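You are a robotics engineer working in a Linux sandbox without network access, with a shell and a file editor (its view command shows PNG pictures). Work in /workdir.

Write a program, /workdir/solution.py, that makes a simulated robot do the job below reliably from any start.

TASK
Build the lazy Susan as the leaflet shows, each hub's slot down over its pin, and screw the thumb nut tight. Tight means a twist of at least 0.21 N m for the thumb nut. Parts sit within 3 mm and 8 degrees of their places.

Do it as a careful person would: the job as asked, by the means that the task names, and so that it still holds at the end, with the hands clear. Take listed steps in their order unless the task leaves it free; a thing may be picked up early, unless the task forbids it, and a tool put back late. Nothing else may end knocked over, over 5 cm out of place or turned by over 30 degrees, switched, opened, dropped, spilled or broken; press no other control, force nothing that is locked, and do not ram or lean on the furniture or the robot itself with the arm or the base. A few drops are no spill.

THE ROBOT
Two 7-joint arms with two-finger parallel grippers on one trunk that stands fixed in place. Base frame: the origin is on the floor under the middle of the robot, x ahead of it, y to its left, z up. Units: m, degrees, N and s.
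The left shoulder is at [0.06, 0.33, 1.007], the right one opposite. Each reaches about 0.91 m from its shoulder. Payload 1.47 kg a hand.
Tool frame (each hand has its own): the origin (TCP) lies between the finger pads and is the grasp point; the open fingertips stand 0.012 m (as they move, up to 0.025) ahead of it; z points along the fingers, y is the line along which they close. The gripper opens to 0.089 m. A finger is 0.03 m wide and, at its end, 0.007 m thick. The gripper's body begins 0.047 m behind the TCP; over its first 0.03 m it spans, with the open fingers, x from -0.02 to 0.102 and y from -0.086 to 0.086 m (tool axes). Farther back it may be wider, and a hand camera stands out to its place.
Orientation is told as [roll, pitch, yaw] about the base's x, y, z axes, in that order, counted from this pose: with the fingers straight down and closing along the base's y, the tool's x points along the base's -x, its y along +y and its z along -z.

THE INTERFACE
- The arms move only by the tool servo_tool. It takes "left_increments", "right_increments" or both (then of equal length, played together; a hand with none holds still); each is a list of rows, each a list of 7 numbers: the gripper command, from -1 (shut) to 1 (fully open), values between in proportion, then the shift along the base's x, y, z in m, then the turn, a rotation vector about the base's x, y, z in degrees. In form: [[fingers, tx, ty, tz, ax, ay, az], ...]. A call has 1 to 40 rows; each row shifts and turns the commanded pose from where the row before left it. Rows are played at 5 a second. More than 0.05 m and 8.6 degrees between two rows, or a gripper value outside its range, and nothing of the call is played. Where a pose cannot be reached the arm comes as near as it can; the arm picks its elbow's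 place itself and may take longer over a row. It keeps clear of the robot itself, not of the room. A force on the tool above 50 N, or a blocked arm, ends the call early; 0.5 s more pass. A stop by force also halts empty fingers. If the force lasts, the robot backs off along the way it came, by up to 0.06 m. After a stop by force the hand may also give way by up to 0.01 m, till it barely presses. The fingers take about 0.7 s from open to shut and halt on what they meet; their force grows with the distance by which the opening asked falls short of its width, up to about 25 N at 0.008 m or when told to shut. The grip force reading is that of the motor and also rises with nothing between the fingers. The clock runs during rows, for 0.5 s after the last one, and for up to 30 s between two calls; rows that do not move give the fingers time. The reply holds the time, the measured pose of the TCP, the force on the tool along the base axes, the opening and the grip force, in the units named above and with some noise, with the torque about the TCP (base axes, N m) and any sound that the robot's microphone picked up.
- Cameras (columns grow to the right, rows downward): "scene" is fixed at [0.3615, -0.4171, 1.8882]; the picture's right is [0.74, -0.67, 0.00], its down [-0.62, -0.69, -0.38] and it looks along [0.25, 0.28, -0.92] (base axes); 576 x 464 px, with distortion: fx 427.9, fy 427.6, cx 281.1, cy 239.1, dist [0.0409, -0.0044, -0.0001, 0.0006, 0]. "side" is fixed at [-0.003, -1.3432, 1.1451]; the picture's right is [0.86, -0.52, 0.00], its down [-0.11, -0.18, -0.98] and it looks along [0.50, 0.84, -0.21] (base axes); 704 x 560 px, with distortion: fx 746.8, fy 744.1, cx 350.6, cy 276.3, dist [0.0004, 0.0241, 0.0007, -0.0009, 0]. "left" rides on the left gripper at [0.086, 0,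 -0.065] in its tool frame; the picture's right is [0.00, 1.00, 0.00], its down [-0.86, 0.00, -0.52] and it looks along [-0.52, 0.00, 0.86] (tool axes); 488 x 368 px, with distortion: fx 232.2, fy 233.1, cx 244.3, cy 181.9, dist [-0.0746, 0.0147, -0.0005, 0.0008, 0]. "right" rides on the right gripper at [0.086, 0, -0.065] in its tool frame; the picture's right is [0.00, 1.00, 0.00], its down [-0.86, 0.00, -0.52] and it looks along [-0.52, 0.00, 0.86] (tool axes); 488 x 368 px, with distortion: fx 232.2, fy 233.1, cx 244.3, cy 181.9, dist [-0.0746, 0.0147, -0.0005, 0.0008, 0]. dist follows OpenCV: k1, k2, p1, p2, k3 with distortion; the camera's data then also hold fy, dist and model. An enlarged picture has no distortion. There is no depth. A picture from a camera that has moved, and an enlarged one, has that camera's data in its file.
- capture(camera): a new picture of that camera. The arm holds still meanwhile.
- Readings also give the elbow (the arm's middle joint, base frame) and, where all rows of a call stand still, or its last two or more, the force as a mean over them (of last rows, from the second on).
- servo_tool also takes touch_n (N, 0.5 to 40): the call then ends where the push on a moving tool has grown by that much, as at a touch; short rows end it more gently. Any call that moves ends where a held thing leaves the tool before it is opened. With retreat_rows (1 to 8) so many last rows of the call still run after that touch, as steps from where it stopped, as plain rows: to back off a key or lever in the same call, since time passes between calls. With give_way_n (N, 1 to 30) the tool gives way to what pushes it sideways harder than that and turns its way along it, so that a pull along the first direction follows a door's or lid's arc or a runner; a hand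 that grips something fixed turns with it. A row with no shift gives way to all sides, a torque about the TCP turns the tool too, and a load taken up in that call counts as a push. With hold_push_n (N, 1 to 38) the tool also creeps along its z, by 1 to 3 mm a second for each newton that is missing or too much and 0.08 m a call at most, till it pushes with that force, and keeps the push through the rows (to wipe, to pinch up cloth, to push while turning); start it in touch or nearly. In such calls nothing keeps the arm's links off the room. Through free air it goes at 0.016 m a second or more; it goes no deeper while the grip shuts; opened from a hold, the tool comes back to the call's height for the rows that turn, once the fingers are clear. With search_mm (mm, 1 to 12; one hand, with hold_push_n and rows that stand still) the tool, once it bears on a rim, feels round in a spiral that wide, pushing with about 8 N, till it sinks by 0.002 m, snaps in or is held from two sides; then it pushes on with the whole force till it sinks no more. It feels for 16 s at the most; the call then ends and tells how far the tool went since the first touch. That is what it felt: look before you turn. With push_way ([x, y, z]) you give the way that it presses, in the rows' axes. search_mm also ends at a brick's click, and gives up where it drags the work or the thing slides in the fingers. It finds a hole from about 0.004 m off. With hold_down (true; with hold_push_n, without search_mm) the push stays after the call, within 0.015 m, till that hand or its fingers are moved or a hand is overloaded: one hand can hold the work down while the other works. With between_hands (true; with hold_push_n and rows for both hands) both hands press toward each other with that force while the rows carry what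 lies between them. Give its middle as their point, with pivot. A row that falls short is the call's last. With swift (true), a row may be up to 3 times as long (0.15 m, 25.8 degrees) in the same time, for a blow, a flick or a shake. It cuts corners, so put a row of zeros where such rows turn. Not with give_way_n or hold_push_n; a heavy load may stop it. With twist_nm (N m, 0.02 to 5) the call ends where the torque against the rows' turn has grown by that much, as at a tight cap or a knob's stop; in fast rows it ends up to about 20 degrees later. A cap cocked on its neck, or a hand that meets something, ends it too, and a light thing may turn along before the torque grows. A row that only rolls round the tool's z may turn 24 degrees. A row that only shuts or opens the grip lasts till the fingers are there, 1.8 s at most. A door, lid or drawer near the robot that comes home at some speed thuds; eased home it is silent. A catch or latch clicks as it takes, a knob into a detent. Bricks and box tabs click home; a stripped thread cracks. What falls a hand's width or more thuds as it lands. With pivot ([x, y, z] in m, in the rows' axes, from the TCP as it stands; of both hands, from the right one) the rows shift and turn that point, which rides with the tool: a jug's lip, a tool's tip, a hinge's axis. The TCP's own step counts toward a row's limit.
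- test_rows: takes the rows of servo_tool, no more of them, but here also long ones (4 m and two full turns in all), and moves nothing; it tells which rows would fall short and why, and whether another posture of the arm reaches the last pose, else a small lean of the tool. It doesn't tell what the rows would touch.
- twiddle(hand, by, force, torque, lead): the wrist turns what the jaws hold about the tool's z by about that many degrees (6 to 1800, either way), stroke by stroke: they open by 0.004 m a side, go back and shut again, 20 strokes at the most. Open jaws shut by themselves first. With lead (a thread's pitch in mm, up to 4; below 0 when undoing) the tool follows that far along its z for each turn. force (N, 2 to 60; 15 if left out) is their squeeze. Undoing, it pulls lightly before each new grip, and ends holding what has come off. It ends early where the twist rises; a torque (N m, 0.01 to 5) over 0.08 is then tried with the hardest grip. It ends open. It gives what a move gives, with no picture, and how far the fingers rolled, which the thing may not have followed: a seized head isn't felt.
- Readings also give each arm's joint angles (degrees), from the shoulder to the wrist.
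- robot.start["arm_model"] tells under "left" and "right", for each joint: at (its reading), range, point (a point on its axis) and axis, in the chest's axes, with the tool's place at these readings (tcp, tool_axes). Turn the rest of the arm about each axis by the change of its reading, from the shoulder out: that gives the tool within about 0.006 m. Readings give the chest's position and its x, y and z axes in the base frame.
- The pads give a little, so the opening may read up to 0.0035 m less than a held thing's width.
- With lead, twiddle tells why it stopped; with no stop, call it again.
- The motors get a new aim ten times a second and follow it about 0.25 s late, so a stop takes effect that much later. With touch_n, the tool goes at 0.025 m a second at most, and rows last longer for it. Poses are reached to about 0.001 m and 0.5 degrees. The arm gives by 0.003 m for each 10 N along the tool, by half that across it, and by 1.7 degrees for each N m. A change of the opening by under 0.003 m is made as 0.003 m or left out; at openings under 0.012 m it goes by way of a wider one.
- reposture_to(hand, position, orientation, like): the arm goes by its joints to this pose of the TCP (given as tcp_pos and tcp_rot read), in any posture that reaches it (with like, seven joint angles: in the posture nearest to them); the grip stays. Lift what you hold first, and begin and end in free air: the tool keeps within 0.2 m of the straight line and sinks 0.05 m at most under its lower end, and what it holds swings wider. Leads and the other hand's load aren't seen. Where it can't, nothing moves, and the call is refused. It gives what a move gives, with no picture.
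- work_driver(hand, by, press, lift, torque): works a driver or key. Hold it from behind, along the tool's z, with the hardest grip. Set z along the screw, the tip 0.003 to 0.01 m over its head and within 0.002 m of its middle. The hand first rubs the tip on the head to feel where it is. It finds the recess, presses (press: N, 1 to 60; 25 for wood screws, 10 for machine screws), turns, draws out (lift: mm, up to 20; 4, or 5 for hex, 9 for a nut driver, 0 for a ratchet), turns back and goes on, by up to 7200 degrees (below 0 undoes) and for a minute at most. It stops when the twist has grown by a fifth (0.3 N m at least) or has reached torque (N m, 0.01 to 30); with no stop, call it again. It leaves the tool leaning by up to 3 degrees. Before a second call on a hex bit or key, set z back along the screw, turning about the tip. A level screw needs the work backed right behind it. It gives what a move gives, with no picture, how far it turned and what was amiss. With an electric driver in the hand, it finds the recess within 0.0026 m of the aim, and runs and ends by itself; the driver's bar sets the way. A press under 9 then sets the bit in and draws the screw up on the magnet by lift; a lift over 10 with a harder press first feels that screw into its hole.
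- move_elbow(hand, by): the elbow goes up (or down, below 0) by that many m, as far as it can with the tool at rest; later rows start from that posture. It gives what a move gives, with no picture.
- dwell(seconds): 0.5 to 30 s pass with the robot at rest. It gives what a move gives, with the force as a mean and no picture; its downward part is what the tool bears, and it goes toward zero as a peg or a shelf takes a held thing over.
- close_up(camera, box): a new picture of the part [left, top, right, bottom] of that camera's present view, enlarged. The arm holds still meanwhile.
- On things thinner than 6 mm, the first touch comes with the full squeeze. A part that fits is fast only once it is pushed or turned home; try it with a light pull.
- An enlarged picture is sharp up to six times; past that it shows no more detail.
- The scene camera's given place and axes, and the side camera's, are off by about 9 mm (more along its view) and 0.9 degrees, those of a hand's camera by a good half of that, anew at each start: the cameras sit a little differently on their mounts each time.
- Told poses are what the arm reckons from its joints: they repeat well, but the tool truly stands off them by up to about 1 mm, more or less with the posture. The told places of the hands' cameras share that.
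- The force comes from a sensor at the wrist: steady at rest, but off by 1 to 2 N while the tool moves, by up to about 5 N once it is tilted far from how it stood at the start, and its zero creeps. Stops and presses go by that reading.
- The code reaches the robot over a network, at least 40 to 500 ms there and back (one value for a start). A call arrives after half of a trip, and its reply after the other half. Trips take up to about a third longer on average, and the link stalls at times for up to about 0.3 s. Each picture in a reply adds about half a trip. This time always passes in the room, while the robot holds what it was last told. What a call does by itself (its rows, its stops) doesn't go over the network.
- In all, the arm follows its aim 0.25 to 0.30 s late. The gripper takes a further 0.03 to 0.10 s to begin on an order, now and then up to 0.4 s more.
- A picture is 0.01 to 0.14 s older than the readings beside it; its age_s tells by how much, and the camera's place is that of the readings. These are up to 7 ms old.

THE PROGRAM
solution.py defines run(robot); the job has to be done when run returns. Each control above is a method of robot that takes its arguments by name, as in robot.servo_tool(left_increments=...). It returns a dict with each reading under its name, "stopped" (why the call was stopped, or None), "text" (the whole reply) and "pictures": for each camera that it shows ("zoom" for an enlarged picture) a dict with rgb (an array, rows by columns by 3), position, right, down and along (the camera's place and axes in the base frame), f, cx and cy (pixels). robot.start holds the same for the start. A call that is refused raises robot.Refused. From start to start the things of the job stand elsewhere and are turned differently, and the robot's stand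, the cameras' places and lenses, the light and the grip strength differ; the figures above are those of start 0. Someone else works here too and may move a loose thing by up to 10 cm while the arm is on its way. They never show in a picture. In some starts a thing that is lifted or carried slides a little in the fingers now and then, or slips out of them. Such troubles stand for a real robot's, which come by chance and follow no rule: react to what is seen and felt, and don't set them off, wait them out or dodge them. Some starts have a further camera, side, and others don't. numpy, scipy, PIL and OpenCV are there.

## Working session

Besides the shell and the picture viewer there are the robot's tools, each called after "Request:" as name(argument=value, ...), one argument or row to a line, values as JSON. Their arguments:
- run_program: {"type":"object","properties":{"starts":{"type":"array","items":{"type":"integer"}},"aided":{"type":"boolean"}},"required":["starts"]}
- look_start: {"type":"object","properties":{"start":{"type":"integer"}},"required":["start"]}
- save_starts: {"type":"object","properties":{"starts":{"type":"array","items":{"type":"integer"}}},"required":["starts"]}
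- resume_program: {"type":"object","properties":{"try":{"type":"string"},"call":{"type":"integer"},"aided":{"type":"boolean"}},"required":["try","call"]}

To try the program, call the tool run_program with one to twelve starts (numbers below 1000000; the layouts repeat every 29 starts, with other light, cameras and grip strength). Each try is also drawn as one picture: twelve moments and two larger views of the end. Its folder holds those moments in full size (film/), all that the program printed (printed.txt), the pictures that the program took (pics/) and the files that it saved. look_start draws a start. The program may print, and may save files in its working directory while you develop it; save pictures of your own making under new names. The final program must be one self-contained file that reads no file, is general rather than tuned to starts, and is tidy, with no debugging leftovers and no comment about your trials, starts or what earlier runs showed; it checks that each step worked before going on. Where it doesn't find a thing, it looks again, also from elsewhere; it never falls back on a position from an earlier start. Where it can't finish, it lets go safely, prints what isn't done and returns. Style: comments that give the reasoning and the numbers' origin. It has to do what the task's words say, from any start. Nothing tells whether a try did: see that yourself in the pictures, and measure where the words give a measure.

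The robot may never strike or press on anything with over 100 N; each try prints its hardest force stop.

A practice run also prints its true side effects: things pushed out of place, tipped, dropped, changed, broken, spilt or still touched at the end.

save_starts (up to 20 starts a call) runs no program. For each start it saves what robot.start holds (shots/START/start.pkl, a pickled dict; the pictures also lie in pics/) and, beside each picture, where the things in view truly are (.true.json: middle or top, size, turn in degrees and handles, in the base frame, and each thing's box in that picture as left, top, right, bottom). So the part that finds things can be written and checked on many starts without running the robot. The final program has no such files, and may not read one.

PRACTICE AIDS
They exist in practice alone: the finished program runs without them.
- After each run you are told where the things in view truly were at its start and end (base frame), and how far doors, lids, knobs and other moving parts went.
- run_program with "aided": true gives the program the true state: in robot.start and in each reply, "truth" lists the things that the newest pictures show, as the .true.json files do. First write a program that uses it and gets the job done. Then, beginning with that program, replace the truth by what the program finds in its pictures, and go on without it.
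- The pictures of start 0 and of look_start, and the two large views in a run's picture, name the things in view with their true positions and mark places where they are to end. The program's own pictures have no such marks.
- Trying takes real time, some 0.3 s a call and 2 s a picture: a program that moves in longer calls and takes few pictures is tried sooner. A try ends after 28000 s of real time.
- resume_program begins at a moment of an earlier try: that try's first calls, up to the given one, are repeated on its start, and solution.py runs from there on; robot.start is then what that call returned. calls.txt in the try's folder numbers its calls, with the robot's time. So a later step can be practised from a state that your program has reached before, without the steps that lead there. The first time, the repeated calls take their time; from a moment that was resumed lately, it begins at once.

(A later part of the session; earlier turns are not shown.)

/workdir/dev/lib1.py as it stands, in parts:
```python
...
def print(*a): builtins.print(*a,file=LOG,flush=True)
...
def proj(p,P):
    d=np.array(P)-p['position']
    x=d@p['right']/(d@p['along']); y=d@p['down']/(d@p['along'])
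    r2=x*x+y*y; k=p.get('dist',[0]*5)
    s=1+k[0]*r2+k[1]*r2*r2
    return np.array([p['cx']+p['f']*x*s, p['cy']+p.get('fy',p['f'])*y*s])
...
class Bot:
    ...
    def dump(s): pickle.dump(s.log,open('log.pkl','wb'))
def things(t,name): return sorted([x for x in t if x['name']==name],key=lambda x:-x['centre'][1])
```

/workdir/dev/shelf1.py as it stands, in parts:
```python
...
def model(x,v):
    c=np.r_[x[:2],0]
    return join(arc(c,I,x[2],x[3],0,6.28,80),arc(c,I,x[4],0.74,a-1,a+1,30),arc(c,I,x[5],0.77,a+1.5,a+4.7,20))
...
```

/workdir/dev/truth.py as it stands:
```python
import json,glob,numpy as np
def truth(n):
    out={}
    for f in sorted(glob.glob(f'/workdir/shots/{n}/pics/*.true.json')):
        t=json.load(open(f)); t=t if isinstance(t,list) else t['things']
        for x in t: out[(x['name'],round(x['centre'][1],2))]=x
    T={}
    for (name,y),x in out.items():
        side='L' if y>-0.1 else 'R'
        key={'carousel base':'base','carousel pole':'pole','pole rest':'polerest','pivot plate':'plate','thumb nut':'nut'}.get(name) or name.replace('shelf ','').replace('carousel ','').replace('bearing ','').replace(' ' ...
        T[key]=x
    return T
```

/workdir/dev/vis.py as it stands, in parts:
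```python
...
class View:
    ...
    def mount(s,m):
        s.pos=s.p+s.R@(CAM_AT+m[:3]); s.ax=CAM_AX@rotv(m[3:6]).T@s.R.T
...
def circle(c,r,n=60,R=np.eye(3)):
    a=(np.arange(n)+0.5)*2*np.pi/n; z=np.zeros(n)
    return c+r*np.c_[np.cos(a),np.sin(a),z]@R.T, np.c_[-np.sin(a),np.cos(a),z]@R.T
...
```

View /workdir/pics/a.png

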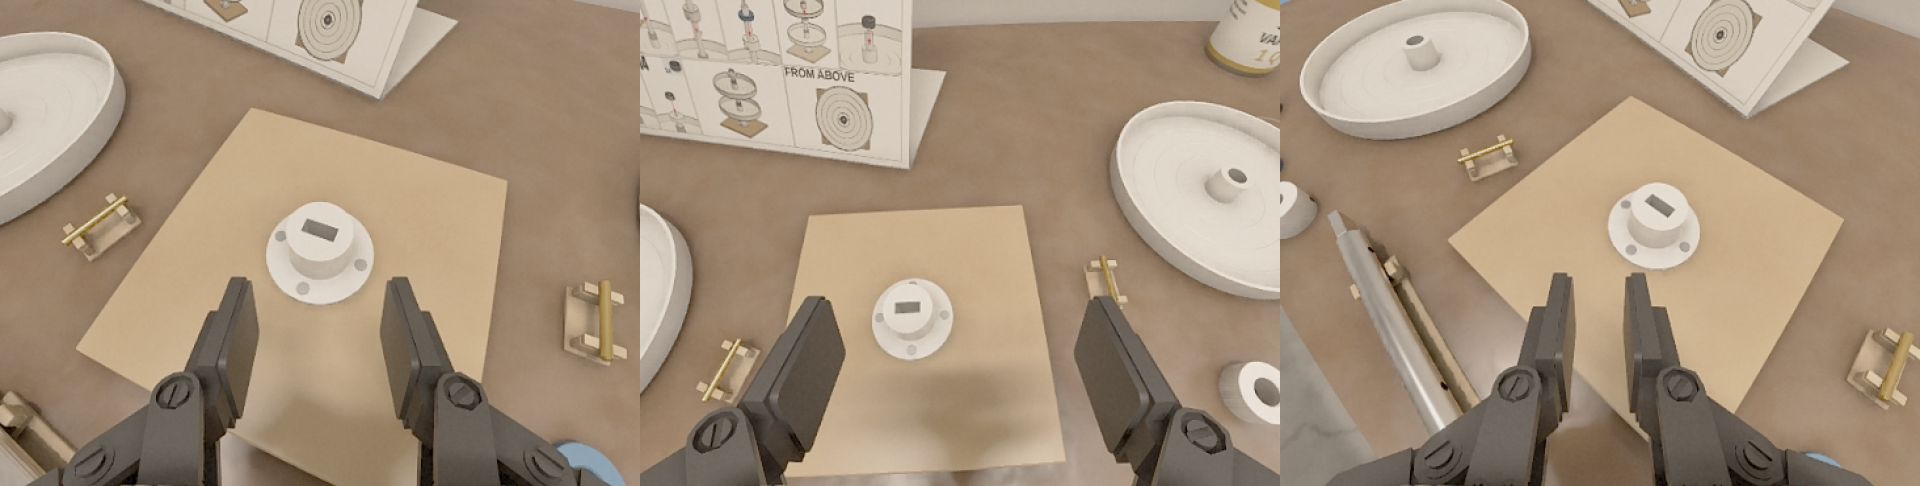

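```bash
mkdir -p /workdir/src; cd /workdir/src; cat > 00_head.py <<'E'
"""Build the lazy Susan: pole, two tiers (pin, hub, ring, shelf, collar), pivot plate and thumb nut.

Everything is located by laying a part's known outline over the edges in the hand cameras' pictures.
Lengths are in m and angles in degrees, except inside fits, where small turns are in radians.
"""
from collections import namedtuple

import cv2
import numpy as np
from scipy.optimize import least_squares
from scipy.spatial.transform import Rotation

# ---------------------------------------------------------------- the kit, as measured in close-ups

TABLE = 0.740                 # height of the table top
BASE_HALF, BASE_TOP = 0.110, TABLE + 0.012
SOCKET_TOP, SOCKET_R, FLANGE_R = TABLE + 0.042, 0.0189, 0.035
SLOT_HALF = (0.00442, 0.00974)            # the socket's slot; its long side lies along the base's y

# The pole's own frame: origin in the middle of its shoulder, z up the pole, x along the cross holes.
POLE_R, POLE_LENGTH = 0.0095, 0.2247      # from the shoulder to the top face
TANG_HALF, TANG_LENGTH = (0.004, 0.0093), 0.025
STUD_R, STUD_LENGTH = 0.004, 0.0208
HOLE_R, HOLE_HEIGHTS = 0.0034, (0.020, 0.1355)
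POLE_ON_REST = TABLE + 0.019              # height of its axis as it is laid out

PIN_R, PIN_HALF = 0.003, 0.025
PIN_ON_REST = TABLE + 0.0165

# radius and height are those of what the fingers take (for a shelf, its boss); bore is the hole's
# radius at the top face; grip is how high over the part's underside the fingers' low corner goes.
Round = namedtuple("Round", "radius bore height grip")
ROUND = {
    "hub": Round(0.022, 0.010, 0.022, 0.005),
    "ring": Round(0.021, 0.010, 0.008, 0.0018),
    "shelf": Round(0.017, 0.010, 0.030, 0.011),
    "collar": Round(0.016, 0.010, 0.014, 0.003),
    "plate": Round(0.027, 0.0045, 0.012, 0.002),
    "nut": Round(0.016, 0.0035, 0.015, 0.0035),
}
TRAY_R, TRAY_HEIGHT = 0.128, 0.026        # a shelf's rim
NOTCH_WIDTH, NOTCH_HEIGHT = 0.007, 0.006  # the slot in a hub's underside

# ---------------------------------------------------------------- the gripper, in its tool frame

FULL_OPENING = 0.089
PAD_HALF, FINGER_THICKNESS = 0.0147, 0.0074
CAMERA_AT = np.array([0.086, 0.0, -0.065])
CAMERA_AXES = np.array([[0.0, 1.0, 0.0], [-0.8561, 0.0, -0.5168], [-0.5168, 0.0, 0.8561]])

UP = np.array([0.0, 0.0, 1.0])


def fingertip(opening):
    """How far the tips stand ahead of the TCP: they swing on 55 mm links, from 12 mm (open) to 25 mm."""
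    return np.sqrt(0.055 ** 2 - (opening / 2 - 0.009) ** 2) - 0.030

E
cat > 10_geometry.py <<'E'

# ---------------------------------------------------------------- geometry

def unit(v):
    return np.asarray(v, float) / np.linalg.norm(v)


def rotation(vector):
    """Rotation matrix of a rotation vector in radians."""
    angle = np.linalg.norm(vector)
    if angle < 1e-12:
        return np.eye(3)
    x, y, z = np.asarray(vector) / angle
    k = np.array([[0, -z, y], [z, 0, -x], [-y, x, 0]])
    return np.eye(3) + np.sin(angle) * k + (1 - np.cos(angle)) * k @ k


def about(axis, degrees):
    return rotation(np.radians(degrees) * unit(axis))


def yawed(degrees):
    return about(UP, degrees)


def turn_of(matrix):
    """Rotation vector in degrees."""
    return Rotation.from_matrix(matrix).as_rotvec(degrees=True)


def swing(a, b):
    """The least rotation that takes direction a to direction b."""
    axis = np.cross(unit(a), unit(b))
    sine = np.linalg.norm(axis)
    return rotation(axis / sine * np.arctan2(sine, unit(a) @ unit(b))) if sine > 1e-9 else np.eye(3)


def heading(degrees):
    return yawed(degrees)[:, 0]


def azimuth(v):
    return float(np.degrees(np.arctan2(v[1], v[0])))


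def wrap(degrees, period=360):
    return (degrees + period / 2) % period - period / 2


def at_height(p, z):
    return np.array([p[0], p[1], z])


def tool(towards, pitch=60):
    """Tool axes with the camera on top and the fingers tipped up from straight down by pitch."""
    s, c = np.sin(np.radians(pitch)), np.cos(np.radians(pitch))
    return yawed(towards) @ np.array([[c, 0, s], [0, -1, 0], [s, 0, -c]])


# An outline is an array of shape (2, n, 3): n points on a thing's edges, and the edges' directions.

def segment(a, b, n):
    a, b = np.asarray(a, float), np.asarray(b, float)
    steps = (np.arange(n)[:, None] + 0.5) / n
    return np.array([a + steps * (b - a), np.tile(unit(b - a), (n, 1))])


def arc(radius, z, n, middle=0.0, half=np.pi):
    a = middle + half * (2 * (np.arange(n) + 0.5) / n - 1)
    return np.array([np.c_[radius * np.cos(a), radius * np.sin(a), np.full(n, z)],
                     np.c_[-np.sin(a), np.cos(a), np.zeros(n)]])


def rectangle(half_x, half_y, z, n):
    corners = np.array([[half_x, half_y, z], [-half_x, half_y, z], [-half_x, -half_y, z], [half_x, -half_y, z]])
    return join(*[segment(0.9 * a + 0.1 * b, 0.1 * a + 0.9 * b, n) for a, b in zip(corners, np.roll(corners, 1, 0))])


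def flanks(eye, radius, z0, z1, n):
    """The two lines that bound a cylinder round the z axis, as seen from eye."""
    middle, half = np.arctan2(eye[1], eye[0]), np.arccos(min(radius / np.hypot(eye[0], eye[1]), 1))
    sides = [radius * np.array([np.cos(a), np.sin(a), 0]) for a in (middle - half, middle + half)]
    return join(*[segment(side + z0 * UP, side + z1 * UP, n) for side in sides])


def join(*outlines):
    return np.concatenate(outlines, axis=1)


def placed(outline, origin, axes=np.eye(3)):
    points, directions = outline @ axes.T
    return np.array([points + origin, directions])


def grid(*spans):
    """All combinations of the offsets from -reach to reach, for each given (reach, step)."""
    axes = [np.arange(-round(reach / step), round(reach / step) + 1) * step for reach, step in spans]
    return np.stack(np.meshgrid(*axes, indexing="ij"), -1).reshape(-1, len(spans))

E
cat > 20_view.py <<'E'

# ---------------------------------------------------------------- pictures

def edge_field(image, sigma):
    """Each pixel's edge direction as (cos, sin) of the doubled angle, so that light on dark counts like
    dark on light. Its length nears 1 from a step of some 10 grey levels on, whatever the exposure."""
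    smooth = cv2.GaussianBlur(image, (0, 0), sigma)
    gx, gy = (cv2.Sobel(smooth, cv2.CV_32F, dx, 1 - dx, scale=sigma / 8) for dx in (1, 0))
    xx, yy, xy = (gx * gx).mean(2), (gy * gy).mean(2), (gx * gy).mean(2)
    return np.array([xx - yy, 2 * xy]) / (xx + yy + 2.5 ** 2)


class View:
    """One picture of a hand's camera, with the tool's pose and the fingers' opening at that moment.

    mount is what the camera's given data are off by: shift and turn in tool axes, and focal scale.
    """

    def __init__(self, picture, opening, mount):
        self.image = picture["rgb"].astype(np.float32)
        self.smooth = cv2.GaussianBlur(self.image, (0, 0), 0.8)
        self.size = np.array(self.image.shape[1::-1])
        self.given_focal = np.array([picture["f"], picture.get("fy", picture["f"])])
        self.centre = np.array([picture["cx"], picture["cy"]])
        self.lens = np.array(picture.get("dist", np.zeros(5)), float)
        u, _, v = np.linalg.svd(np.array([picture["right"], picture["down"], picture["along"]], float))
        self.tool_axes = (u @ v).T @ CAMERA_AXES
        self.tcp = np.array(picture["position"]) - self.tool_axes @ CAMERA_AT
        self.opening = opening
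        self.set_mount(mount)
        self.mask_fingers()

    def set_mount(self, mount):
        self.eye = self.tcp + self.tool_axes @ (CAMERA_AT + mount[:3])
        self.axes = CAMERA_AXES @ rotation(mount[3:6]).T @ self.tool_axes.T
        self.focal = self.given_focal * (1 + mount[6])

    def project(self, points):
        q = (np.asarray(points) - self.eye) @ self.axes.T
        depth = np.maximum(q[..., 2], 1e-3)
        x, y = q[..., 0] / depth, q[..., 1] / depth
        k1, k2, p1, p2, k3 = self.lens
        r2 = x * x + y * y
        k = 1 + r2 * (k1 + r2 * (k2 + r2 * k3))
        bent = [x * k + 2 * p1 * x * y + p2 * (r2 + 2 * x * x), y * k + p1 * (r2 + 2 * y * y) + 2 * p2 * x * y]
        return np.stack(bent, -1) * self.focal + self.centre

    def pixels(self, length, point):
        """How many pixels a length spans at that point."""
        return length * self.focal[0] / max((point - self.eye) @ self.axes[2], 0.01)

    def mask_fingers(self):
        """Mark where the fingers are in the picture, so that their edges are not taken for a part's."""
        self.clear = np.ones(self.image.shape[:2], np.uint8)
        tip, w = fingertip(self.opening), self.opening / 2
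        # Each block: half width along x, then corners as (y, z) from the pad's tip.
        blocks = [(0.0156, [(-0.0005, 0.0008), (0.0085, 0.0008), (0.0085, -0.038), (-0.0005, -0.038)]),
                  (0.0156, [(0.005, -0.017), (0.0135, -0.017), (0.0135, -0.04), (0.005, -0.04)]),
                  (0.021, [(0.0, -0.036), (0.017, -0.035), (0.05, -0.058), (0.05, -0.064), (0.002, -0.064)])]
        for side in (1, -1):
            for half, section in blocks:
                corners = np.array([[x, side * (w + y), tip + z] for x in (half, -half) for y, z in section])
                pixels = np.clip(self.project(corners @ self.tool_axes.T + self.tcp), -5000, 5000)
                cv2.fillConvexPoly(self.clear, cv2.convexHull(pixels.round().astype(np.int32)), 0)
        self.clear[:3] = self.clear[-3:] = self.clear[:, :3] = self.clear[:, -3:] = 0

    def lookup(self, array, pixels):
        index = np.clip(pixels.round(), 0, self.size - 1).astype(int)
        return array[..., index[..., 1], index[..., 0]]

    def colours(self, pixels):
        flat = np.clip(pixels, -9, 9999).astype(np.float32).reshape(len(pixels), -1, 2)
        found = cv2.remap(self.smooth, flat[..., 0], flat[..., 1], cv2.INTER_LINEAR, borderMode=cv2.BORDER_REPLICATE)
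        return found.reshape(*pixels.shape[:-1], 3)

    def trace(self, outline):
        """An outline's pixels, and the unit vectors along it in the picture."""
        pixels = self.project(outline[0])
        along = self.project(outline[0] + 1e-4 * outline[1]) - pixels
        return pixels, along / (np.linalg.norm(along, axis=1)[:, None] + 1e-12)

    def search(self, outlines, shifts, step):
        """Try each outline at each shift (they lie step apart): index and shift of the best, and its score.

        The score is near 1 where edges run along the whole visible outline and near 0 on mere texture.
        """
        field = edge_field(self.image, max(0.8, 0.7 * self.pixels(step, outlines[0][0].mean(0)))) * self.clear
        scores = []
        for outline in outlines:
            _, along = self.trace(outline)
            wanted = np.array([along[:, 1] ** 2 - along[:, 0] ** 2, -2 * along[:, 0] * along[:, 1]])
            pixels = self.project(outline[0] + shifts[:, None])
            seen = np.maximum(self.lookup(self.clear, pixels).sum(1), 0.6 * outline.shape[1])
            scores.append((self.lookup(field, pixels) * wanted[:, None]).sum((0, 2)) / seen)
        index, place = np.unravel_index(np.argmax(scores), np.shape(scores))
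        return index, shifts[place], scores[index][place]

    def edges(self, outline, reach):
        """For each point of an outline, the nearest clear edge within reach pixels across it."""
        pixels, along = self.trace(outline)
        across = np.c_[along[:, 1], -along[:, 0]]
        offsets = np.arange(-reach - 1.5, reach + 1.51, 0.5)
        patch = (pixels[:, None, None] + offsets[:, None, None] * across[:, None, None]
                 + np.arange(-2, 3)[:, None] * along[:, None, None])
        profile = self.colours(patch).mean(2)
        slope = np.linalg.norm(profile[:, 2:] - profile[:, :-2], axis=2)
        before, here, after, offsets = slope[:, :-2], slope[:, 1:-1], slope[:, 2:], offsets[2:-2]
        merit = ((here >= after) & (here > before)) * np.minimum(here, 25)
        merit = merit * np.exp(-0.5 * (offsets / (0.8 * reach + 0.5)) ** 2)
        best = (np.arange(len(pixels)), merit.argmax(1))
        a, b, c = before[best], here[best], after[best]
        found = pixels + across * (offsets[best[1]] + 0.25 * (a - c) / np.minimum(a - 2 * b + c, -1e-6))[:, None]
        visible = self.lookup(self.clear, pixels) * self.lookup(self.clear, found)
        return found, across, visible * (merit[best] > 2) * np.minimum(b / 10, 1), visible


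def fit(views, model, start, spread, reaches):
    """Adjust a model's numbers till its outline, model(numbers, view), lies on the edges in all views.

    spread tells how far each number may be off at first; reaches are the shrinking distances, in
    pixels, at which edges are sought. Returns the numbers and the least share of an outline that fits.
    """
    start, spread = np.array(start, float), np.array(spread, float)
    numbers = start

    def misfits(x):
        return [((view.project(points) - found) * across).sum(1)
                for view, (found, across, _, _) in zip(views, seen) for points in [model(x, view)[0]]]

    def residuals(x):
        # A robust loss on the edges alone, since some of them belong to reflections or other things.
        r = np.concatenate(misfits(x)) / noise
        return np.r_[weights * np.sign(r) * np.sqrt(np.log1p(r * r)), 2 * (x - start) / spread]

    for reach in reaches:
        seen = [view.edges(model(numbers, view), reach) for view in views]
        weights, noise = np.concatenate([s[2] for s in seen]), max(0.5, reach / 4)
        numbers = least_squares(residuals, numbers, x_scale=spread, max_nfev=12).x
    shares = [((np.abs(r) < 1.2) & (weight > 0.25)).sum() / max(visible.sum(), 0.5 * len(r))
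              for r, (_, _, weight, visible) in zip(misfits(numbers), seen)]
    return numbers, min(shares)

E
cat > 30_locate.py <<'E'

# ---------------------------------------------------------------- locating things

def finger_outline(view):
    """The edges of both fingers that stand against the background."""
    tip, w, a = fingertip(view.opening), view.opening / 2, PAD_HALF
    parts = []
    for s in (1, -1):
        outer = s * (w + FINGER_THICKNESS)
        parts += [segment([-a, s * w, tip - 0.034], [-a, s * w, tip - 0.005], 20),
                  segment([-0.011, s * w, tip], [0.010, s * w, tip], 14),
                  segment([0.015, outer, tip - 0.016], [0.015, outer, tip - 0.005], 10),
                  segment([0.015, s * (w + 0.003), tip - 0.001], [0.015, outer - s * 0.001, tip - 0.001], 6)]
    return placed(join(*parts), view.tcp, view.tool_axes)


def base_outline(socket, yaw, bare=True):
    parts = [rectangle(BASE_HALF, BASE_HALF, BASE_TOP - SOCKET_TOP, 12)]
    if bare:
        parts += [rectangle(*SLOT_HALF, 0, 8), arc(SOCKET_R, 0, 32)]
    return placed(join(*parts), socket, yawed(yaw))

E
cd ..; cat > dev/t.py <<'E'
import glob,pickle,sys,time
for f in sorted(glob.glob('/workdir/src/*.py')): exec(compile(open(f).read(),f,'exec'))
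np.set_printoptions(precision=4,suppress=True,linewidth=200)
sys.path.insert(0,'/workdir/dev')
from truth import truth
STARTS=(0,3,5,9,12,16,21,26)
def load(run): return pickle.load(open(f'/workdir/runs/{run}/log.pkl','rb'))
def view(p,m=None): return View(p,p['state'][p['cam']+'_opening'] if 'state' in p else p['opening'],np.zeros(7) if m is None else m)
def draw(v,*outs,S=2,gamma=1,mask=False):
    im=(255*(v.image/255)**gamma).astype(np.uint8)
    if mask: im=im.copy(); im[v.clear==0,2]//=2; im[v.clear==0,2]+=100
    im=cv2.resize(im,None,fx=S,fy=S,interpolation=cv2.INTER_CUBIC)
    for o,col in zip(outs,[(0,255,0),(255,0,0),(0,0,255),(255,0,255)]*5):
        for u in v.project(o[0] if o.ndim==3 else o):
            if np.all(np.abs(u)<5000): cv2.circle(im,(int((u[0]+.5)*S*16-8),int((u[1]+.5)*S*16-8)),24,col,-1,cv2.LINE_AA,4)
    return im
def sheet(ims,cols,w=None,path='/workdir/pics/a.png',h=None):
    w=w or ims[0].shape[1]; h=h or int(w*ims[0].shape[0]/ims[0].shape[1])
    ims=[cv2.resize(i,(w,h),interpolation=cv2.INTER_AREA) for i in ims]
    while len(ims)%cols: ims.append(ims[0]*0)
    cv2.imwrite(path,np.vstack([np.hstack(ims[r:r+cols]) for r in range(0,len(ims),cols)])[:,:,::-1])
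E
cat > dev/c1.py <<'E'
from t import *
ims=[]; M={}
for s in STARTS:
  L=load(f'030_start{s}'); T=truth(s)
  for h in('right','left'):
    t0=time.time()
    V=[view(p) for p in L if p['cam']==h and p['tag']=='cal']
    for v in V: v.clear[3:-3,3:-3]=1
    v=V[0]; sh=grid(*[(0.0135,0.0015)]*3)
    i,d,sc=v.search([finger_outline(v)],sh@v.tool_axes.T,0.0015)
    m=np.r_[-v.tool_axes.T@d,0,0,0,0]
    def fm(x,v): v.set_mount(x); return finger_outline(v)
    m,q1=fit(V,fm,m,[0.005]*3+[0.003]*3+[0.002],(5,3,2))
    for v in V: v.set_mount(m)
    c=np.r_[T['base']['centre'][:2],SOCKET_TOP]; yaw=T['base']['yaw']+90
    v=V[0]; i,d,sc2=v.search([base_outline(c,yaw+a) for a in(-2,0,2)],grid((0.014,0.001),(0.014,0.001),(0,1)),0.001)
    def bm(x,v): v.set_mount(x[:7]); return join(finger_outline(v),base_outline(x[7:10],np.degrees(x[10])))
    x,q=fit(V,bm,np.r_[m,c+d,np.radians(yaw+(-2,0,2)[i])],[0.005]*3+[0.015]*3+[0.01]+[0.01,0.01,0.003,0.05],(8,5,3,2,2))
    print(s,h[0],'%.2f %.2f %.2f %.2f'%(sc,q1,sc2,q),np.round(x[:3]*1e3,1),np.round(np.degrees(x[3:6]),2),'%.4f'%x[6],np.round((x[7:10]-c)*1e3,1),'%.1f'%(np.degrees(x[10])-yaw),'%.1fs'%(time.time()-t0))
    M[s,h]=x
    if s==5 and h=='right':
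        for v in V: v.set_mount(x[:7]); v.mask_fingers(); ims.append(draw(v,bm(x,v),gamma=0.7,mask=True))
sheet(ims,2,900); pickle.dump(M,open('/workdir/dev/M.pkl','wb'))
E
cd dev; python3 c1.py
```

```text
0 r 0.99 0.99 0.77 0.96 [ 2.1 -0.4  1.6] [-0.41 -0.32 -0.17] -0.0105 [-0.8  1.3 -2.2] -0.0 1.0s
0 l 0.98 0.92 0.78 0.95 [-1.3  6.6  4.3] [ 0.3   0.8  -0.54] -0.0000 [ 1.2 -0.8 -1.4] -0.0 0.9s
3 r 0.99 0.99 0.83 0.97 [-3.7 -2.9  2.4] [-0.56 -0.37 -0.36] -0.0085 [ 0.6 -0.8 -1.7] -0.2 0.8s
3 l 0.98 0.94 0.89 0.94 [-1.2  1.4 -0.9] [-0.65 -0.19  0.29] -0.0050 [ 1.4 -0.2 -0.5] -0.1 0.9s
5 r 0.98 1.00 0.82 0.97 [-2.9  1.   0.1] [ 0.02 -0.26  0.2 ] -0.0063 [ 1.3  0.5 -1.7] 0.1 0.8s
5 l 0.98 0.93 0.84 0.94 [ 2.2 -0.5  1. ] [ 0.18  0.01 -0.12] -0.0060 [ 2.   0.6 -1. ] 0.1 0.8s
9 r 0.98 0.99 0.81 0.96 [-2.3  2.7  9.8] [-0.13 -0.23 -0.53] 0.0044 [ 1.   1.5 -2.7] -0.2 0.9s
9 l 0.99 1.00 0.86 0.97 [-1.6  2.9  2.2] [-0.01 -0.69 -0.44] -0.0088 [ 1.3 -0.1 -0.5] -0.3 0.8s
12 r 0.98 1.00 0.82 0.97 [-1.9 -5.6  7.9] [-0.22  0.13  0.12] -0.0081 [ 0.6 -1.1 -2. ] -0.5 1.0s
12 l 0.99 0.97 0.86 0.96 [-2.4 -0.8  1. ] [-0.47 -0.26 -0.25] -0.0046 [ 1.6 -0.7 -0.2] -0.4 0.9s
16 r 0.98 0.98 0.78 0.92 [ 0.2  6.2 -2.6] [-0.19 -0.18 -0.2 ] -0.0079 [ 0.5  1.5 -2.1] -0.3 1.0s
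16 l 0.99 0.98 0.83 0.93 [-1.2 -1.   2.5] [-0.18  0.19  0.07] -0.0022 [ 1.1 -0.8 -1.9] -0.3 0.8s
21 r 0.98 1.00 0.85 0.96 [ 0.2 -1.9  2.8] [ 0.07 -0.02 -0.03] -0.0088 [ 0.7  0.2 -1.2] 0.1 0.9s
21 l 0.98 0.95 0.70 0.94 [ 8.1  5.5 -6.4] [-0.26 -0.01 -0.32] -0.0127 [ 0.1 -1.2 -1.8] 0.1 0.9s
26 r 0.98 1.00 0.81 0.96 [-1.3 -2.1  8. ] [-0.09  0.04  0.21] -0.0071 [ 0.9  0.6 -1.6] 0.4 0.8s
26 l 0.99 0.90 0.84 0.93 [ 0.7  2.6 -7.3] [ 0.31 -0.64  0.4 ] -0.0072 [ 1.2 -0.6 -0.5] 0.4 0.8s
```

View /workdir/pics/a.png

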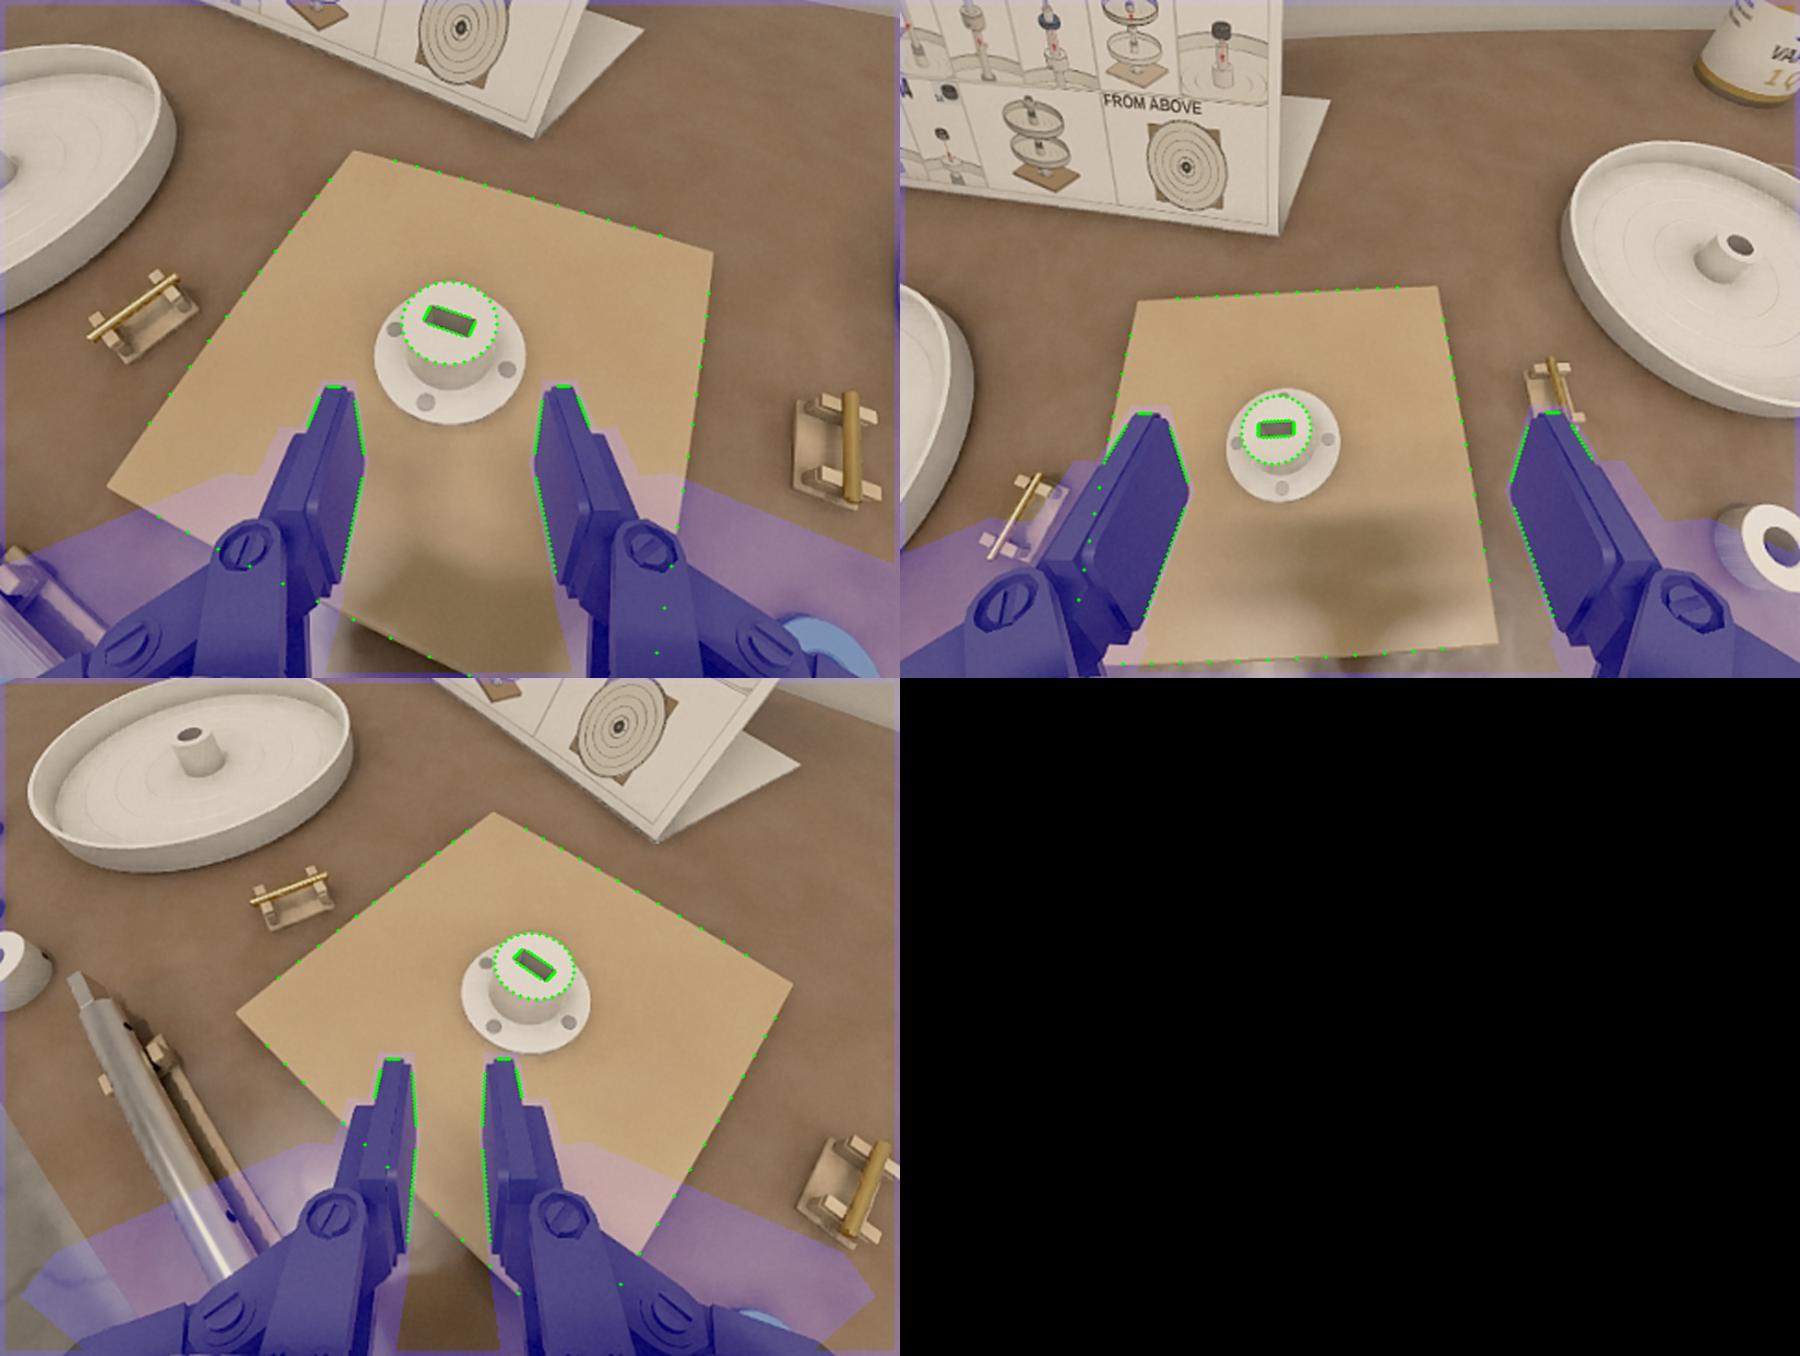

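```bash
cd /workdir/dev; cat > c2.py <<'E'
from t import *
from scipy.sparse import lil_matrix
M=pickle.load(open('M.pkl','rb')); keys=list(M); VS={}; C={}
for s,h in keys:
    L=load(f'030_start{s}'); VS[s,h]=[view(p,M[s,h][:7]) for p in L if p['cam']==h and p['tag']=='cal']; C[s,h]=np.r_[truth(s)['base']['centre'][:2],SOCKET_TOP]
    for v in VS[s,h]: v.clear=np.maximum(v.clear,0)
def fing(view,g):
    a,dt,t,b,dt2,dw=g; tip,w=fingertip(view.opening)+dt,view.opening/2+dw; parts=[]
    for s in(1,-1):
        outer=s*(w+t)
        parts+=[segment([-a,s*w,tip-0.034],[-a,s*w,tip-0.005],20),segment([-0.011,s*w,tip],[0.010,s*w,tip],14),segment([b,outer,tip-0.016],[b,outer,tip-0.005],10),segment([b,s*(w+0.003),tip-dt2],[b,outer-s*0.001,tip-dt2],6)]
    return placed(join(*parts),view.tcp,view.tool_axes)
def base(c,yaw,g):
    bh,bz,sx,sy,sr,fr,fz=g
    return placed(join(rectangle(bh,bh,bz,12),rectangle(sx,sy,0,8),arc(sr,0,32)),c,rotation([0,0,yaw]))
def model(x,g,v): v.set_mount(x[:7]); return join(fing(v,g[:6]),base(x[7:10],x[10],g[6:]))
g0=np.array([0.0147,0,0.0074,0.015,0.001,0, 0.11,-0.03,0.00442,0.00974,0.0189,0.035,-0.026]); g=g0.copy(); X=np.array([M[k] for k in keys]); ng=len(g)
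FS=float(sys.argv[1])
for it in range(3):
    seen={}
    for i,k in enumerate(keys):
        for j,v in enumerate(VS[k]):
            o=model(X[i],g,v); v.mask_fingers(); f,a,w,_=v.edges(o,2); v.clear[3:-3,3:-3]=1; f2,a2,w2,_=v.edges(o,2); w[:100]=w2[:100]; seen[k,j]=(f,a,w)
    def res(z):
        g=z[:ng]; out=[]
        for i,k in enumerate(keys):
            x=z[ng+11*i:ng+11*i+11]
            for j,v in enumerate(VS[k]):
                f,a,w=seen[k,j]; r=((v.project(model(x,g,v)[0])-f)*a).sum(1)/0.5; out.append(w*np.sign(r)*np.sqrt(np.log1p(r*r)))
            out.append(np.r_[2*x[6]/FS,2*(x[7:10]-C[k])/0.001])
        out.append((g-g0)/0.002)
        return np.concatenate(out)
    z=np.r_[g,X.ravel()]; n=len(res(z)); per=(n-ng)//16; S=lil_matrix((n,len(z))); S[:,:ng]=1
    for i in range(16): S[per*i:per*i+per,ng+11*i:ng+11*i+11]=1
    for _ in range(4):
        from scipy.optimize._numdiff import approx_derivative
        J=approx_derivative(res,z,method='2-point',abs_step=1e-6,sparsity=S).toarray(); z=z-np.linalg.lstsq(J,res(z),rcond=None)[0]
    g=z[:ng]; X=z[ng:].reshape(16,11); print(np.round(g*1e3,2),(res(z)**2).sum())
for k,x in zip(keys,X): print(k,np.round(x[:3]*1e3,1),np.round(np.degrees(x[3:6]),2),'%.4f'%x[6],np.round((x[7:10]-C[k])*1e3,1))
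E
python3 c2.py 0.005; python3 c2.py 0.0003 | head -3
```

```text
[ 14.24  -1.57   6.84  16.38   1.28   0.1  109.83 -30.58   4.27   9.58  18.92  35.   -26.  ] 1629.147057264249
[ 14.24  -1.57   6.85  16.37   1.26   0.1  109.83 -30.59   4.27   9.58  18.92  35.   -26.  ] 1674.853260143154
[ 14.23  -1.57   6.85  16.38   1.26   0.1  109.83 -30.58   4.27   9.58  18.92  35.   -26.  ] 1681.8328309833555
(0, 'right') [ 3.2 -0.5 -0.3] [-0.39 -0.34 -0.26] -0.0039 [-1.5  1.  -0.7]
(0, 'left') [-0.2  6.4  2.5] [ 0.29  0.76 -0.63] 0.0044 [ 0.5 -0.5 -0.1]
(3, 'right') [-2.5 -3.   0.4] [-0.53 -0.37 -0.42] -0.0018 [-0.1 -1.1 -0.2]
(3, 'left') [-0.1  1.3 -2.6] [-0.66 -0.21  0.23] 0.0000 [0.7 0.2 0.8]
(5, 'right') [-1.7  0.9 -1.8] [ 0.04 -0.28  0.11] -0.0001 [ 0.5  0.2 -0.1]
(5, 'left') [ 3.4 -0.6 -0.9] [ 0.16 -0.   -0.18] 0.0001 [1.4 0.9 0.3]
(9, 'right') [-1.4  2.5  8.2] [-0.11 -0.24 -0.62] 0.0058 [-0.   1.  -0.6]
(9, 'left') [-0.3  2.7  0.3] [-0.04 -0.72 -0.52] -0.0019 [0.7 0.1 0.7]
(12, 'right') [-0.7 -5.8  5.9] [-0.21  0.14  0.04] -0.0013 [-0.1 -1.4 -0.4]
(12, 'left') [-1.2 -0.9 -0.9] [-0.47 -0.29 -0.29] 0.0015 [ 1.  -0.4  1.1]
(16, 'right') [ 1.4  6.  -4.7] [-0.24 -0.13 -0.3 ] -0.0028 [-0.1  0.9 -0.1]
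(16, 'left') [-0.1 -1.2  0.7] [-0.23  0.16 -0.02] 0.0021 [ 0.4 -0.5 -0.5]
(21, 'right') [ 1.3 -2.   1.1] [ 0.15 -0.06 -0.12] -0.0025 [-0.1  0.1  0.1]
(21, 'left') [ 9.3  5.2 -8.3] [-0.27 -0.04 -0.44] -0.0066 [-0.5 -0.8 -0.6]
(26, 'right') [-0.2 -2.3  6.1] [-0.07  0.04  0.11] -0.0009 [ 0.1  0.3 -0. ]
(26, 'left') [ 2.   2.5 -9.2] [ 0.3  -0.68  0.32] -0.0005 [ 0.6 -0.3  0.6]
[ 14.21  -1.65   6.84  16.42   1.28   0.1  109.85 -30.6    4.27   9.58  18.92  35.   -26.  ] 1672.184955390254
[ 14.2   -1.66   6.85  16.41   1.26   0.1  109.85 -30.6    4.27   9.58  18.93  35.   -26.  ] 1708.4052222277996
[ 14.2   -1.66   6.85  16.41   1.26   0.1  109.85 -30.6    4.27   9.58  18.93  35.   -26.  ] 1723.7419232126335
```

```bash
cd /workdir/src; python3 - <<'E'
import re
s=open('00_head.py').read()
s=s.replace("BASE_HALF, BASE_TOP = 0.110, TABLE + 0.012","BASE_HALF, BASE_TOP = 0.1098, TABLE + 0.0114")
s=s.replace("SLOT_HALF = (0.00442, 0.00974) ","SLOT_HALF = (0.0043, 0.0096)   ")
open('00_head.py','w').write(s)
s=open('20_view.py').read()
s=s.replace("""        blocks = [(0.0156, [(-0.0005, 0.0008), (0.0085, 0.0008), (0.0085, -0.038), (-0.0005, -0.038)]),
                  (0.0156, [(0.005, -0.017), (0.0135, -0.017), (0.0135, -0.04), (0.005, -0.04)]),
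                  (0.021, [(0.0, -0.036), (0.017, -0.035), (0.05, -0.058), (0.05, -0.064), (0.002, -0.064)])]""",
"""        blocks = [(0.0158, [(-0.0006, -0.0005), (0.008, -0.0005), (0.008, -0.04), (-0.0006, -0.04)]),
                  (0.0158, [(0.005, -0.0185), (0.0125, -0.0185), (0.0125, -0.04), (0.005, -0.04)]),
                  (0.021, [(0.0, -0.038), (0.016, -0.038), (0.045, -0.066), (0.045, -0.07), (0.0, -0.07)])]""")
open('20_view.py','w').write(s)
E
cat > 30_locate.py <<'E'

# ---------------------------------------------------------------- locating things

def finger_outline(view):
    """The edges of both fingers that stand against the background; their tips are bevelled by 1.6 mm."""
    tip, w = fingertip(view.opening) - 0.0016, view.opening / 2 + 0.0001
    parts = []
    for s in (1, -1):
        inner, outer = s * w, s * (w + 0.0068)
        parts += [segment([-0.0142, inner, tip - 0.034], [-0.0142, inner, tip - 0.005], 20),
                  segment([-0.011, inner, tip], [0.010, inner, tip], 14),
                  segment([0.0164, outer, tip - 0.016], [0.0164, outer, tip - 0.005], 10),
                  segment([0.0164, inner + s * 0.003, tip - 0.0013], [0.0164, outer - s * 0.001, tip - 0.0013], 6)]
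    return placed(join(*parts), view.tcp, view.tool_axes)


def base_outline(socket, yaw):
    board = rectangle(BASE_HALF, BASE_HALF, BASE_TOP - SOCKET_TOP, 12)
    return placed(join(board, rectangle(*SLOT_HALF, 0, 8), arc(SOCKET_R, 0, 32)), socket, yawed(yaw))


def calibrate_on_fingers(views):
    """The camera's mount, from the fingers in its pictures. That ties its place to the tool, but
    tells little about its turn. The given place may be 12 mm off."""
    for view in views:
        view.set_mount(np.zeros(7))
        view.clear[3:-3, 3:-3] = 1
    first = views[0]
    _, shift, _ = first.search([finger_outline(first)], grid(*[(0.015, 0.0015)] * 3) @ first.tool_axes.T, 0.0015)

    def model(mount, view):
        view.set_mount(mount)
        return finger_outline(view)

    start = np.r_[-first.tool_axes.T @ shift, np.zeros(4)]
    return fit(views, model, start, [0.005] * 3 + [0.002] * 3 + [0.0005], (5, 3, 2))


def calibrate_on_base(views, socket, yaw):
    """The camera's mount and the socket's place and yaw, from pictures of it from several sides."""
    mount, _ = calibrate_on_fingers(views)
    views[0].set_mount(mount)
    yaws = yaw + np.arange(-6, 7, 2)
    index, shift, _ = views[0].search([base_outline(socket, a) for a in yaws], flat_grid(0.018, 0.0015), 0.0015)

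    def model(x, view):
        view.set_mount(x[:7])
        return join(finger_outline(view), base_outline(x[7:10], np.degrees(x[10])))

    start = np.r_[mount, socket + shift, np.radians(yaws[index])]
    x, share = fit(views, model, start, [0.005] * 3 + [0.015] * 3 + [0.002, 0.01, 0.01, 0.0006, 0.05], (8, 5, 3, 2, 2))
    return x[:7], x[7:10], np.degrees(x[10]), share


def flat_grid(reach, step):
    return grid((reach, step), (reach, step), (0, 1))

E
cd ../dev; cat > c1.py <<'E'
from t import *
ims=[]; M={}
for s in STARTS:
  L=load(f'030_start{s}'); T=truth(s)
  for h in('right','left'):
    V=[view(p) for p in L if p['cam']==h and p['tag']=='cal']
    c=np.r_[T['base']['centre'][:2],SOCKET_TOP]; yaw=T['base']['yaw']+90
    m,sk,y,q=calibrate_on_base(V,c+[0.008,-0.006,0],yaw+3)
    print(s,h[0],'%.2f'%q,np.round(m[:3]*1e3,1),np.round(np.degrees(m[3:6]),2),'%.4f'%m[6],np.round((sk-c)*1e3,1),'%.1f'%(y-yaw),end=' | ')
    M[s,h]=m; hub=np.array(T['hub'+h[0].upper()]['centre'])+[0,0,0.011]
    for tag in('hub','hubz'):
        v=[view(p,m) for p in L if p['cam']==h and p['tag']==tag][0]
        def model(x,v): return placed(join(arc(x[2],0,60),arc(x[3],0,30)),np.r_[x[:2],hub[2]])
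        i,d,sc=v.search([model([*hub[:2],0.0218,0.0105],v)],flat_grid(0.01,0.0007),0.0007)
        x,q=fit([v],model,[*(hub+d)[:2],0.0218,0.0105],[0.003]*4,(3,2,2))
        print('%.2f %.2f'%(sc,q),np.round((x-[*hub[:2],0,0])*1e3,2),end=' ')
    print()
    if s==5: ims.append(draw(v,model(x,v),mask=True)); v=view(L[4 if h=='right' else 15],m); ims.append(draw(v,finger_outline(v),mask=True))
sheet(ims,2,700); pickle.dump(M,open('/workdir/dev/M.pkl','wb'))
E
python3 c1.py
```

```text
0 r 0.96 [ 3.4 -0.5 -0.6] [-0.37 -0.33 -0.26] -0.0016 [-1.5  1.1 -0.8] 0.1 | 0.99 1.00 [-1.51  1.51 21.9   9.83] 0.99 0.96 [-1.68  1.19 21.83 11.01] 
0 l 0.94 [-0.4  6.4  2.8] [ 0.29  0.74 -0.65] 0.0013 [ 0.3 -0.3  0.2] 0.0 | 0.99 1.00 [ 0.79  0.22 22.03  9.87] 0.99 0.92 [ 0.37  0.05 22.   10.05] 
3 r 0.97 [-2.5 -3.   0.3] [-0.55 -0.37 -0.43] -0.0006 [-0.1 -1.2 -0.2] -0.2 | 0.99 1.00 [-0.38 -0.43 21.94  9.82] 0.99 0.97 [-0.48 -1.04 21.86  9.96] 
3 l 0.95 [-0.   1.3 -2.6] [-0.65 -0.24  0.23] 0.0006 [0.7 0.2 0.7] -0.1 | 0.98 1.00 [ 0.46  0.32 22.03  9.96] 0.99 0.92 [ 0.02  0.2  21.98 10.05] 
5 r 0.97 [-1.7  0.9 -1.9] [ 0.04 -0.27  0.1 ] 0.0001 [ 0.5  0.2 -0.1] 0.2 | 0.99 1.00 [-0.13  0.54 21.87  9.98] 0.99 0.97 [-0.42  0.23 21.88  9.99] 
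5 l 0.94 [ 3.4 -0.6 -1. ] [ 0.17 -0.02 -0.18] 0.0003 [1.4 0.9 0.3] 0.2 | 0.99 1.00 [ 1.15  0.48 22.    9.82] 0.99 0.96 [ 0.69  0.32 21.94 10.01] 
9 r 0.96 [-1.7  2.5  8.6] [-0.1  -0.24 -0.63] 0.0018 [-0.2  1.  -0.2] -0.1 | 0.99 1.00 [ 0.12 -0.22 21.91  9.94] 0.99 0.97 [-0.18  0.61 21.87 11.01] 
9 l 0.97 [-0.3  2.7  0.1] [-0.04 -0.72 -0.52] -0.0001 [0.7 0.1 0.5] -0.3 | 0.99 1.00 [-0.13  1.76 21.85  9.92] 0.99 0.94 [ 0.24 -0.04 21.99 10.06] 
12 r 0.97 [-0.7 -5.8  5.8] [-0.22  0.14  0.04] -0.0006 [-0.1 -1.4 -0.4] -0.5 | 0.99 1.00 [-0.53 -1.14 21.89  9.77] 0.99 0.96 [-0.83 -1.5  21.85  9.97] 
12 l 0.95 [-1.2 -0.8 -0.8] [-0.46 -0.32 -0.3 ] 0.0011 [ 1.  -0.3  1. ] -0.3 | 0.99 1.00 [ 1.28 -0.23 22.04  9.95] 0.99 0.98 [ 0.63 -0.64 22.01 10.05] 
16 r 0.92 [ 1.5  6.  -5. ] [-0.23 -0.11 -0.3 ] -0.0007 [-0.   1.  -0.2] -0.2 | 0.99 1.00 [ 0.49  1.03 22.09  9.61] 0.99 0.91 [ 0.22  0.55 21.89  9.97] 
16 l 0.92 [-0.2 -1.2  0.8] [-0.23  0.17 -0.03] 0.0004 [ 0.2 -0.4 -0.2] -0.3 | 0.99 1.00 [ 0.31 -0.43 22.06  9.81] 0.99 0.96 [-0.21 -0.63 21.92 10.01] 
21 r 0.96 [ 1.4 -2.   0.9] [ 0.15 -0.07 -0.13] -0.0007 [-0.1  0.1  0. ] 0.2 | 0.99 1.00 [-0.8  -0.05 21.95  9.81] 0.99 0.96 [-0.98 -0.28 21.88 10.  ] 
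21 l 0.94 [ 9.6  5.2 -8.9] [-0.28 -0.02 -0.43] -0.0019 [-0.4 -1.  -0.8] 0.1 | 0.99 1.00 [-1.18 -0.17 21.79  9.83] 0.99 0.98 [-1.66 -0.35 21.78  9.95] 
26 r 0.97 [-0.2 -2.3  6. ] [-0.07  0.03  0.11] -0.0002 [ 0.1  0.3 -0.1] 0.5 | 0.99 1.00 [-0.16 -0.31 22.01  9.86] 0.99 1.00 [-0.44 -0.48 21.9  11.02] 
26 l 0.93 [ 2.   2.5 -9.3] [ 0.3  -0.69  0.32] 0.0003 [ 0.6 -0.3  0.5] 0.4 | 0.99 1.00 [ 0.42 -0.17 21.99  9.9 ] 0.99 0.97 [-0.12 -0.23 21.95 10.02] 
```

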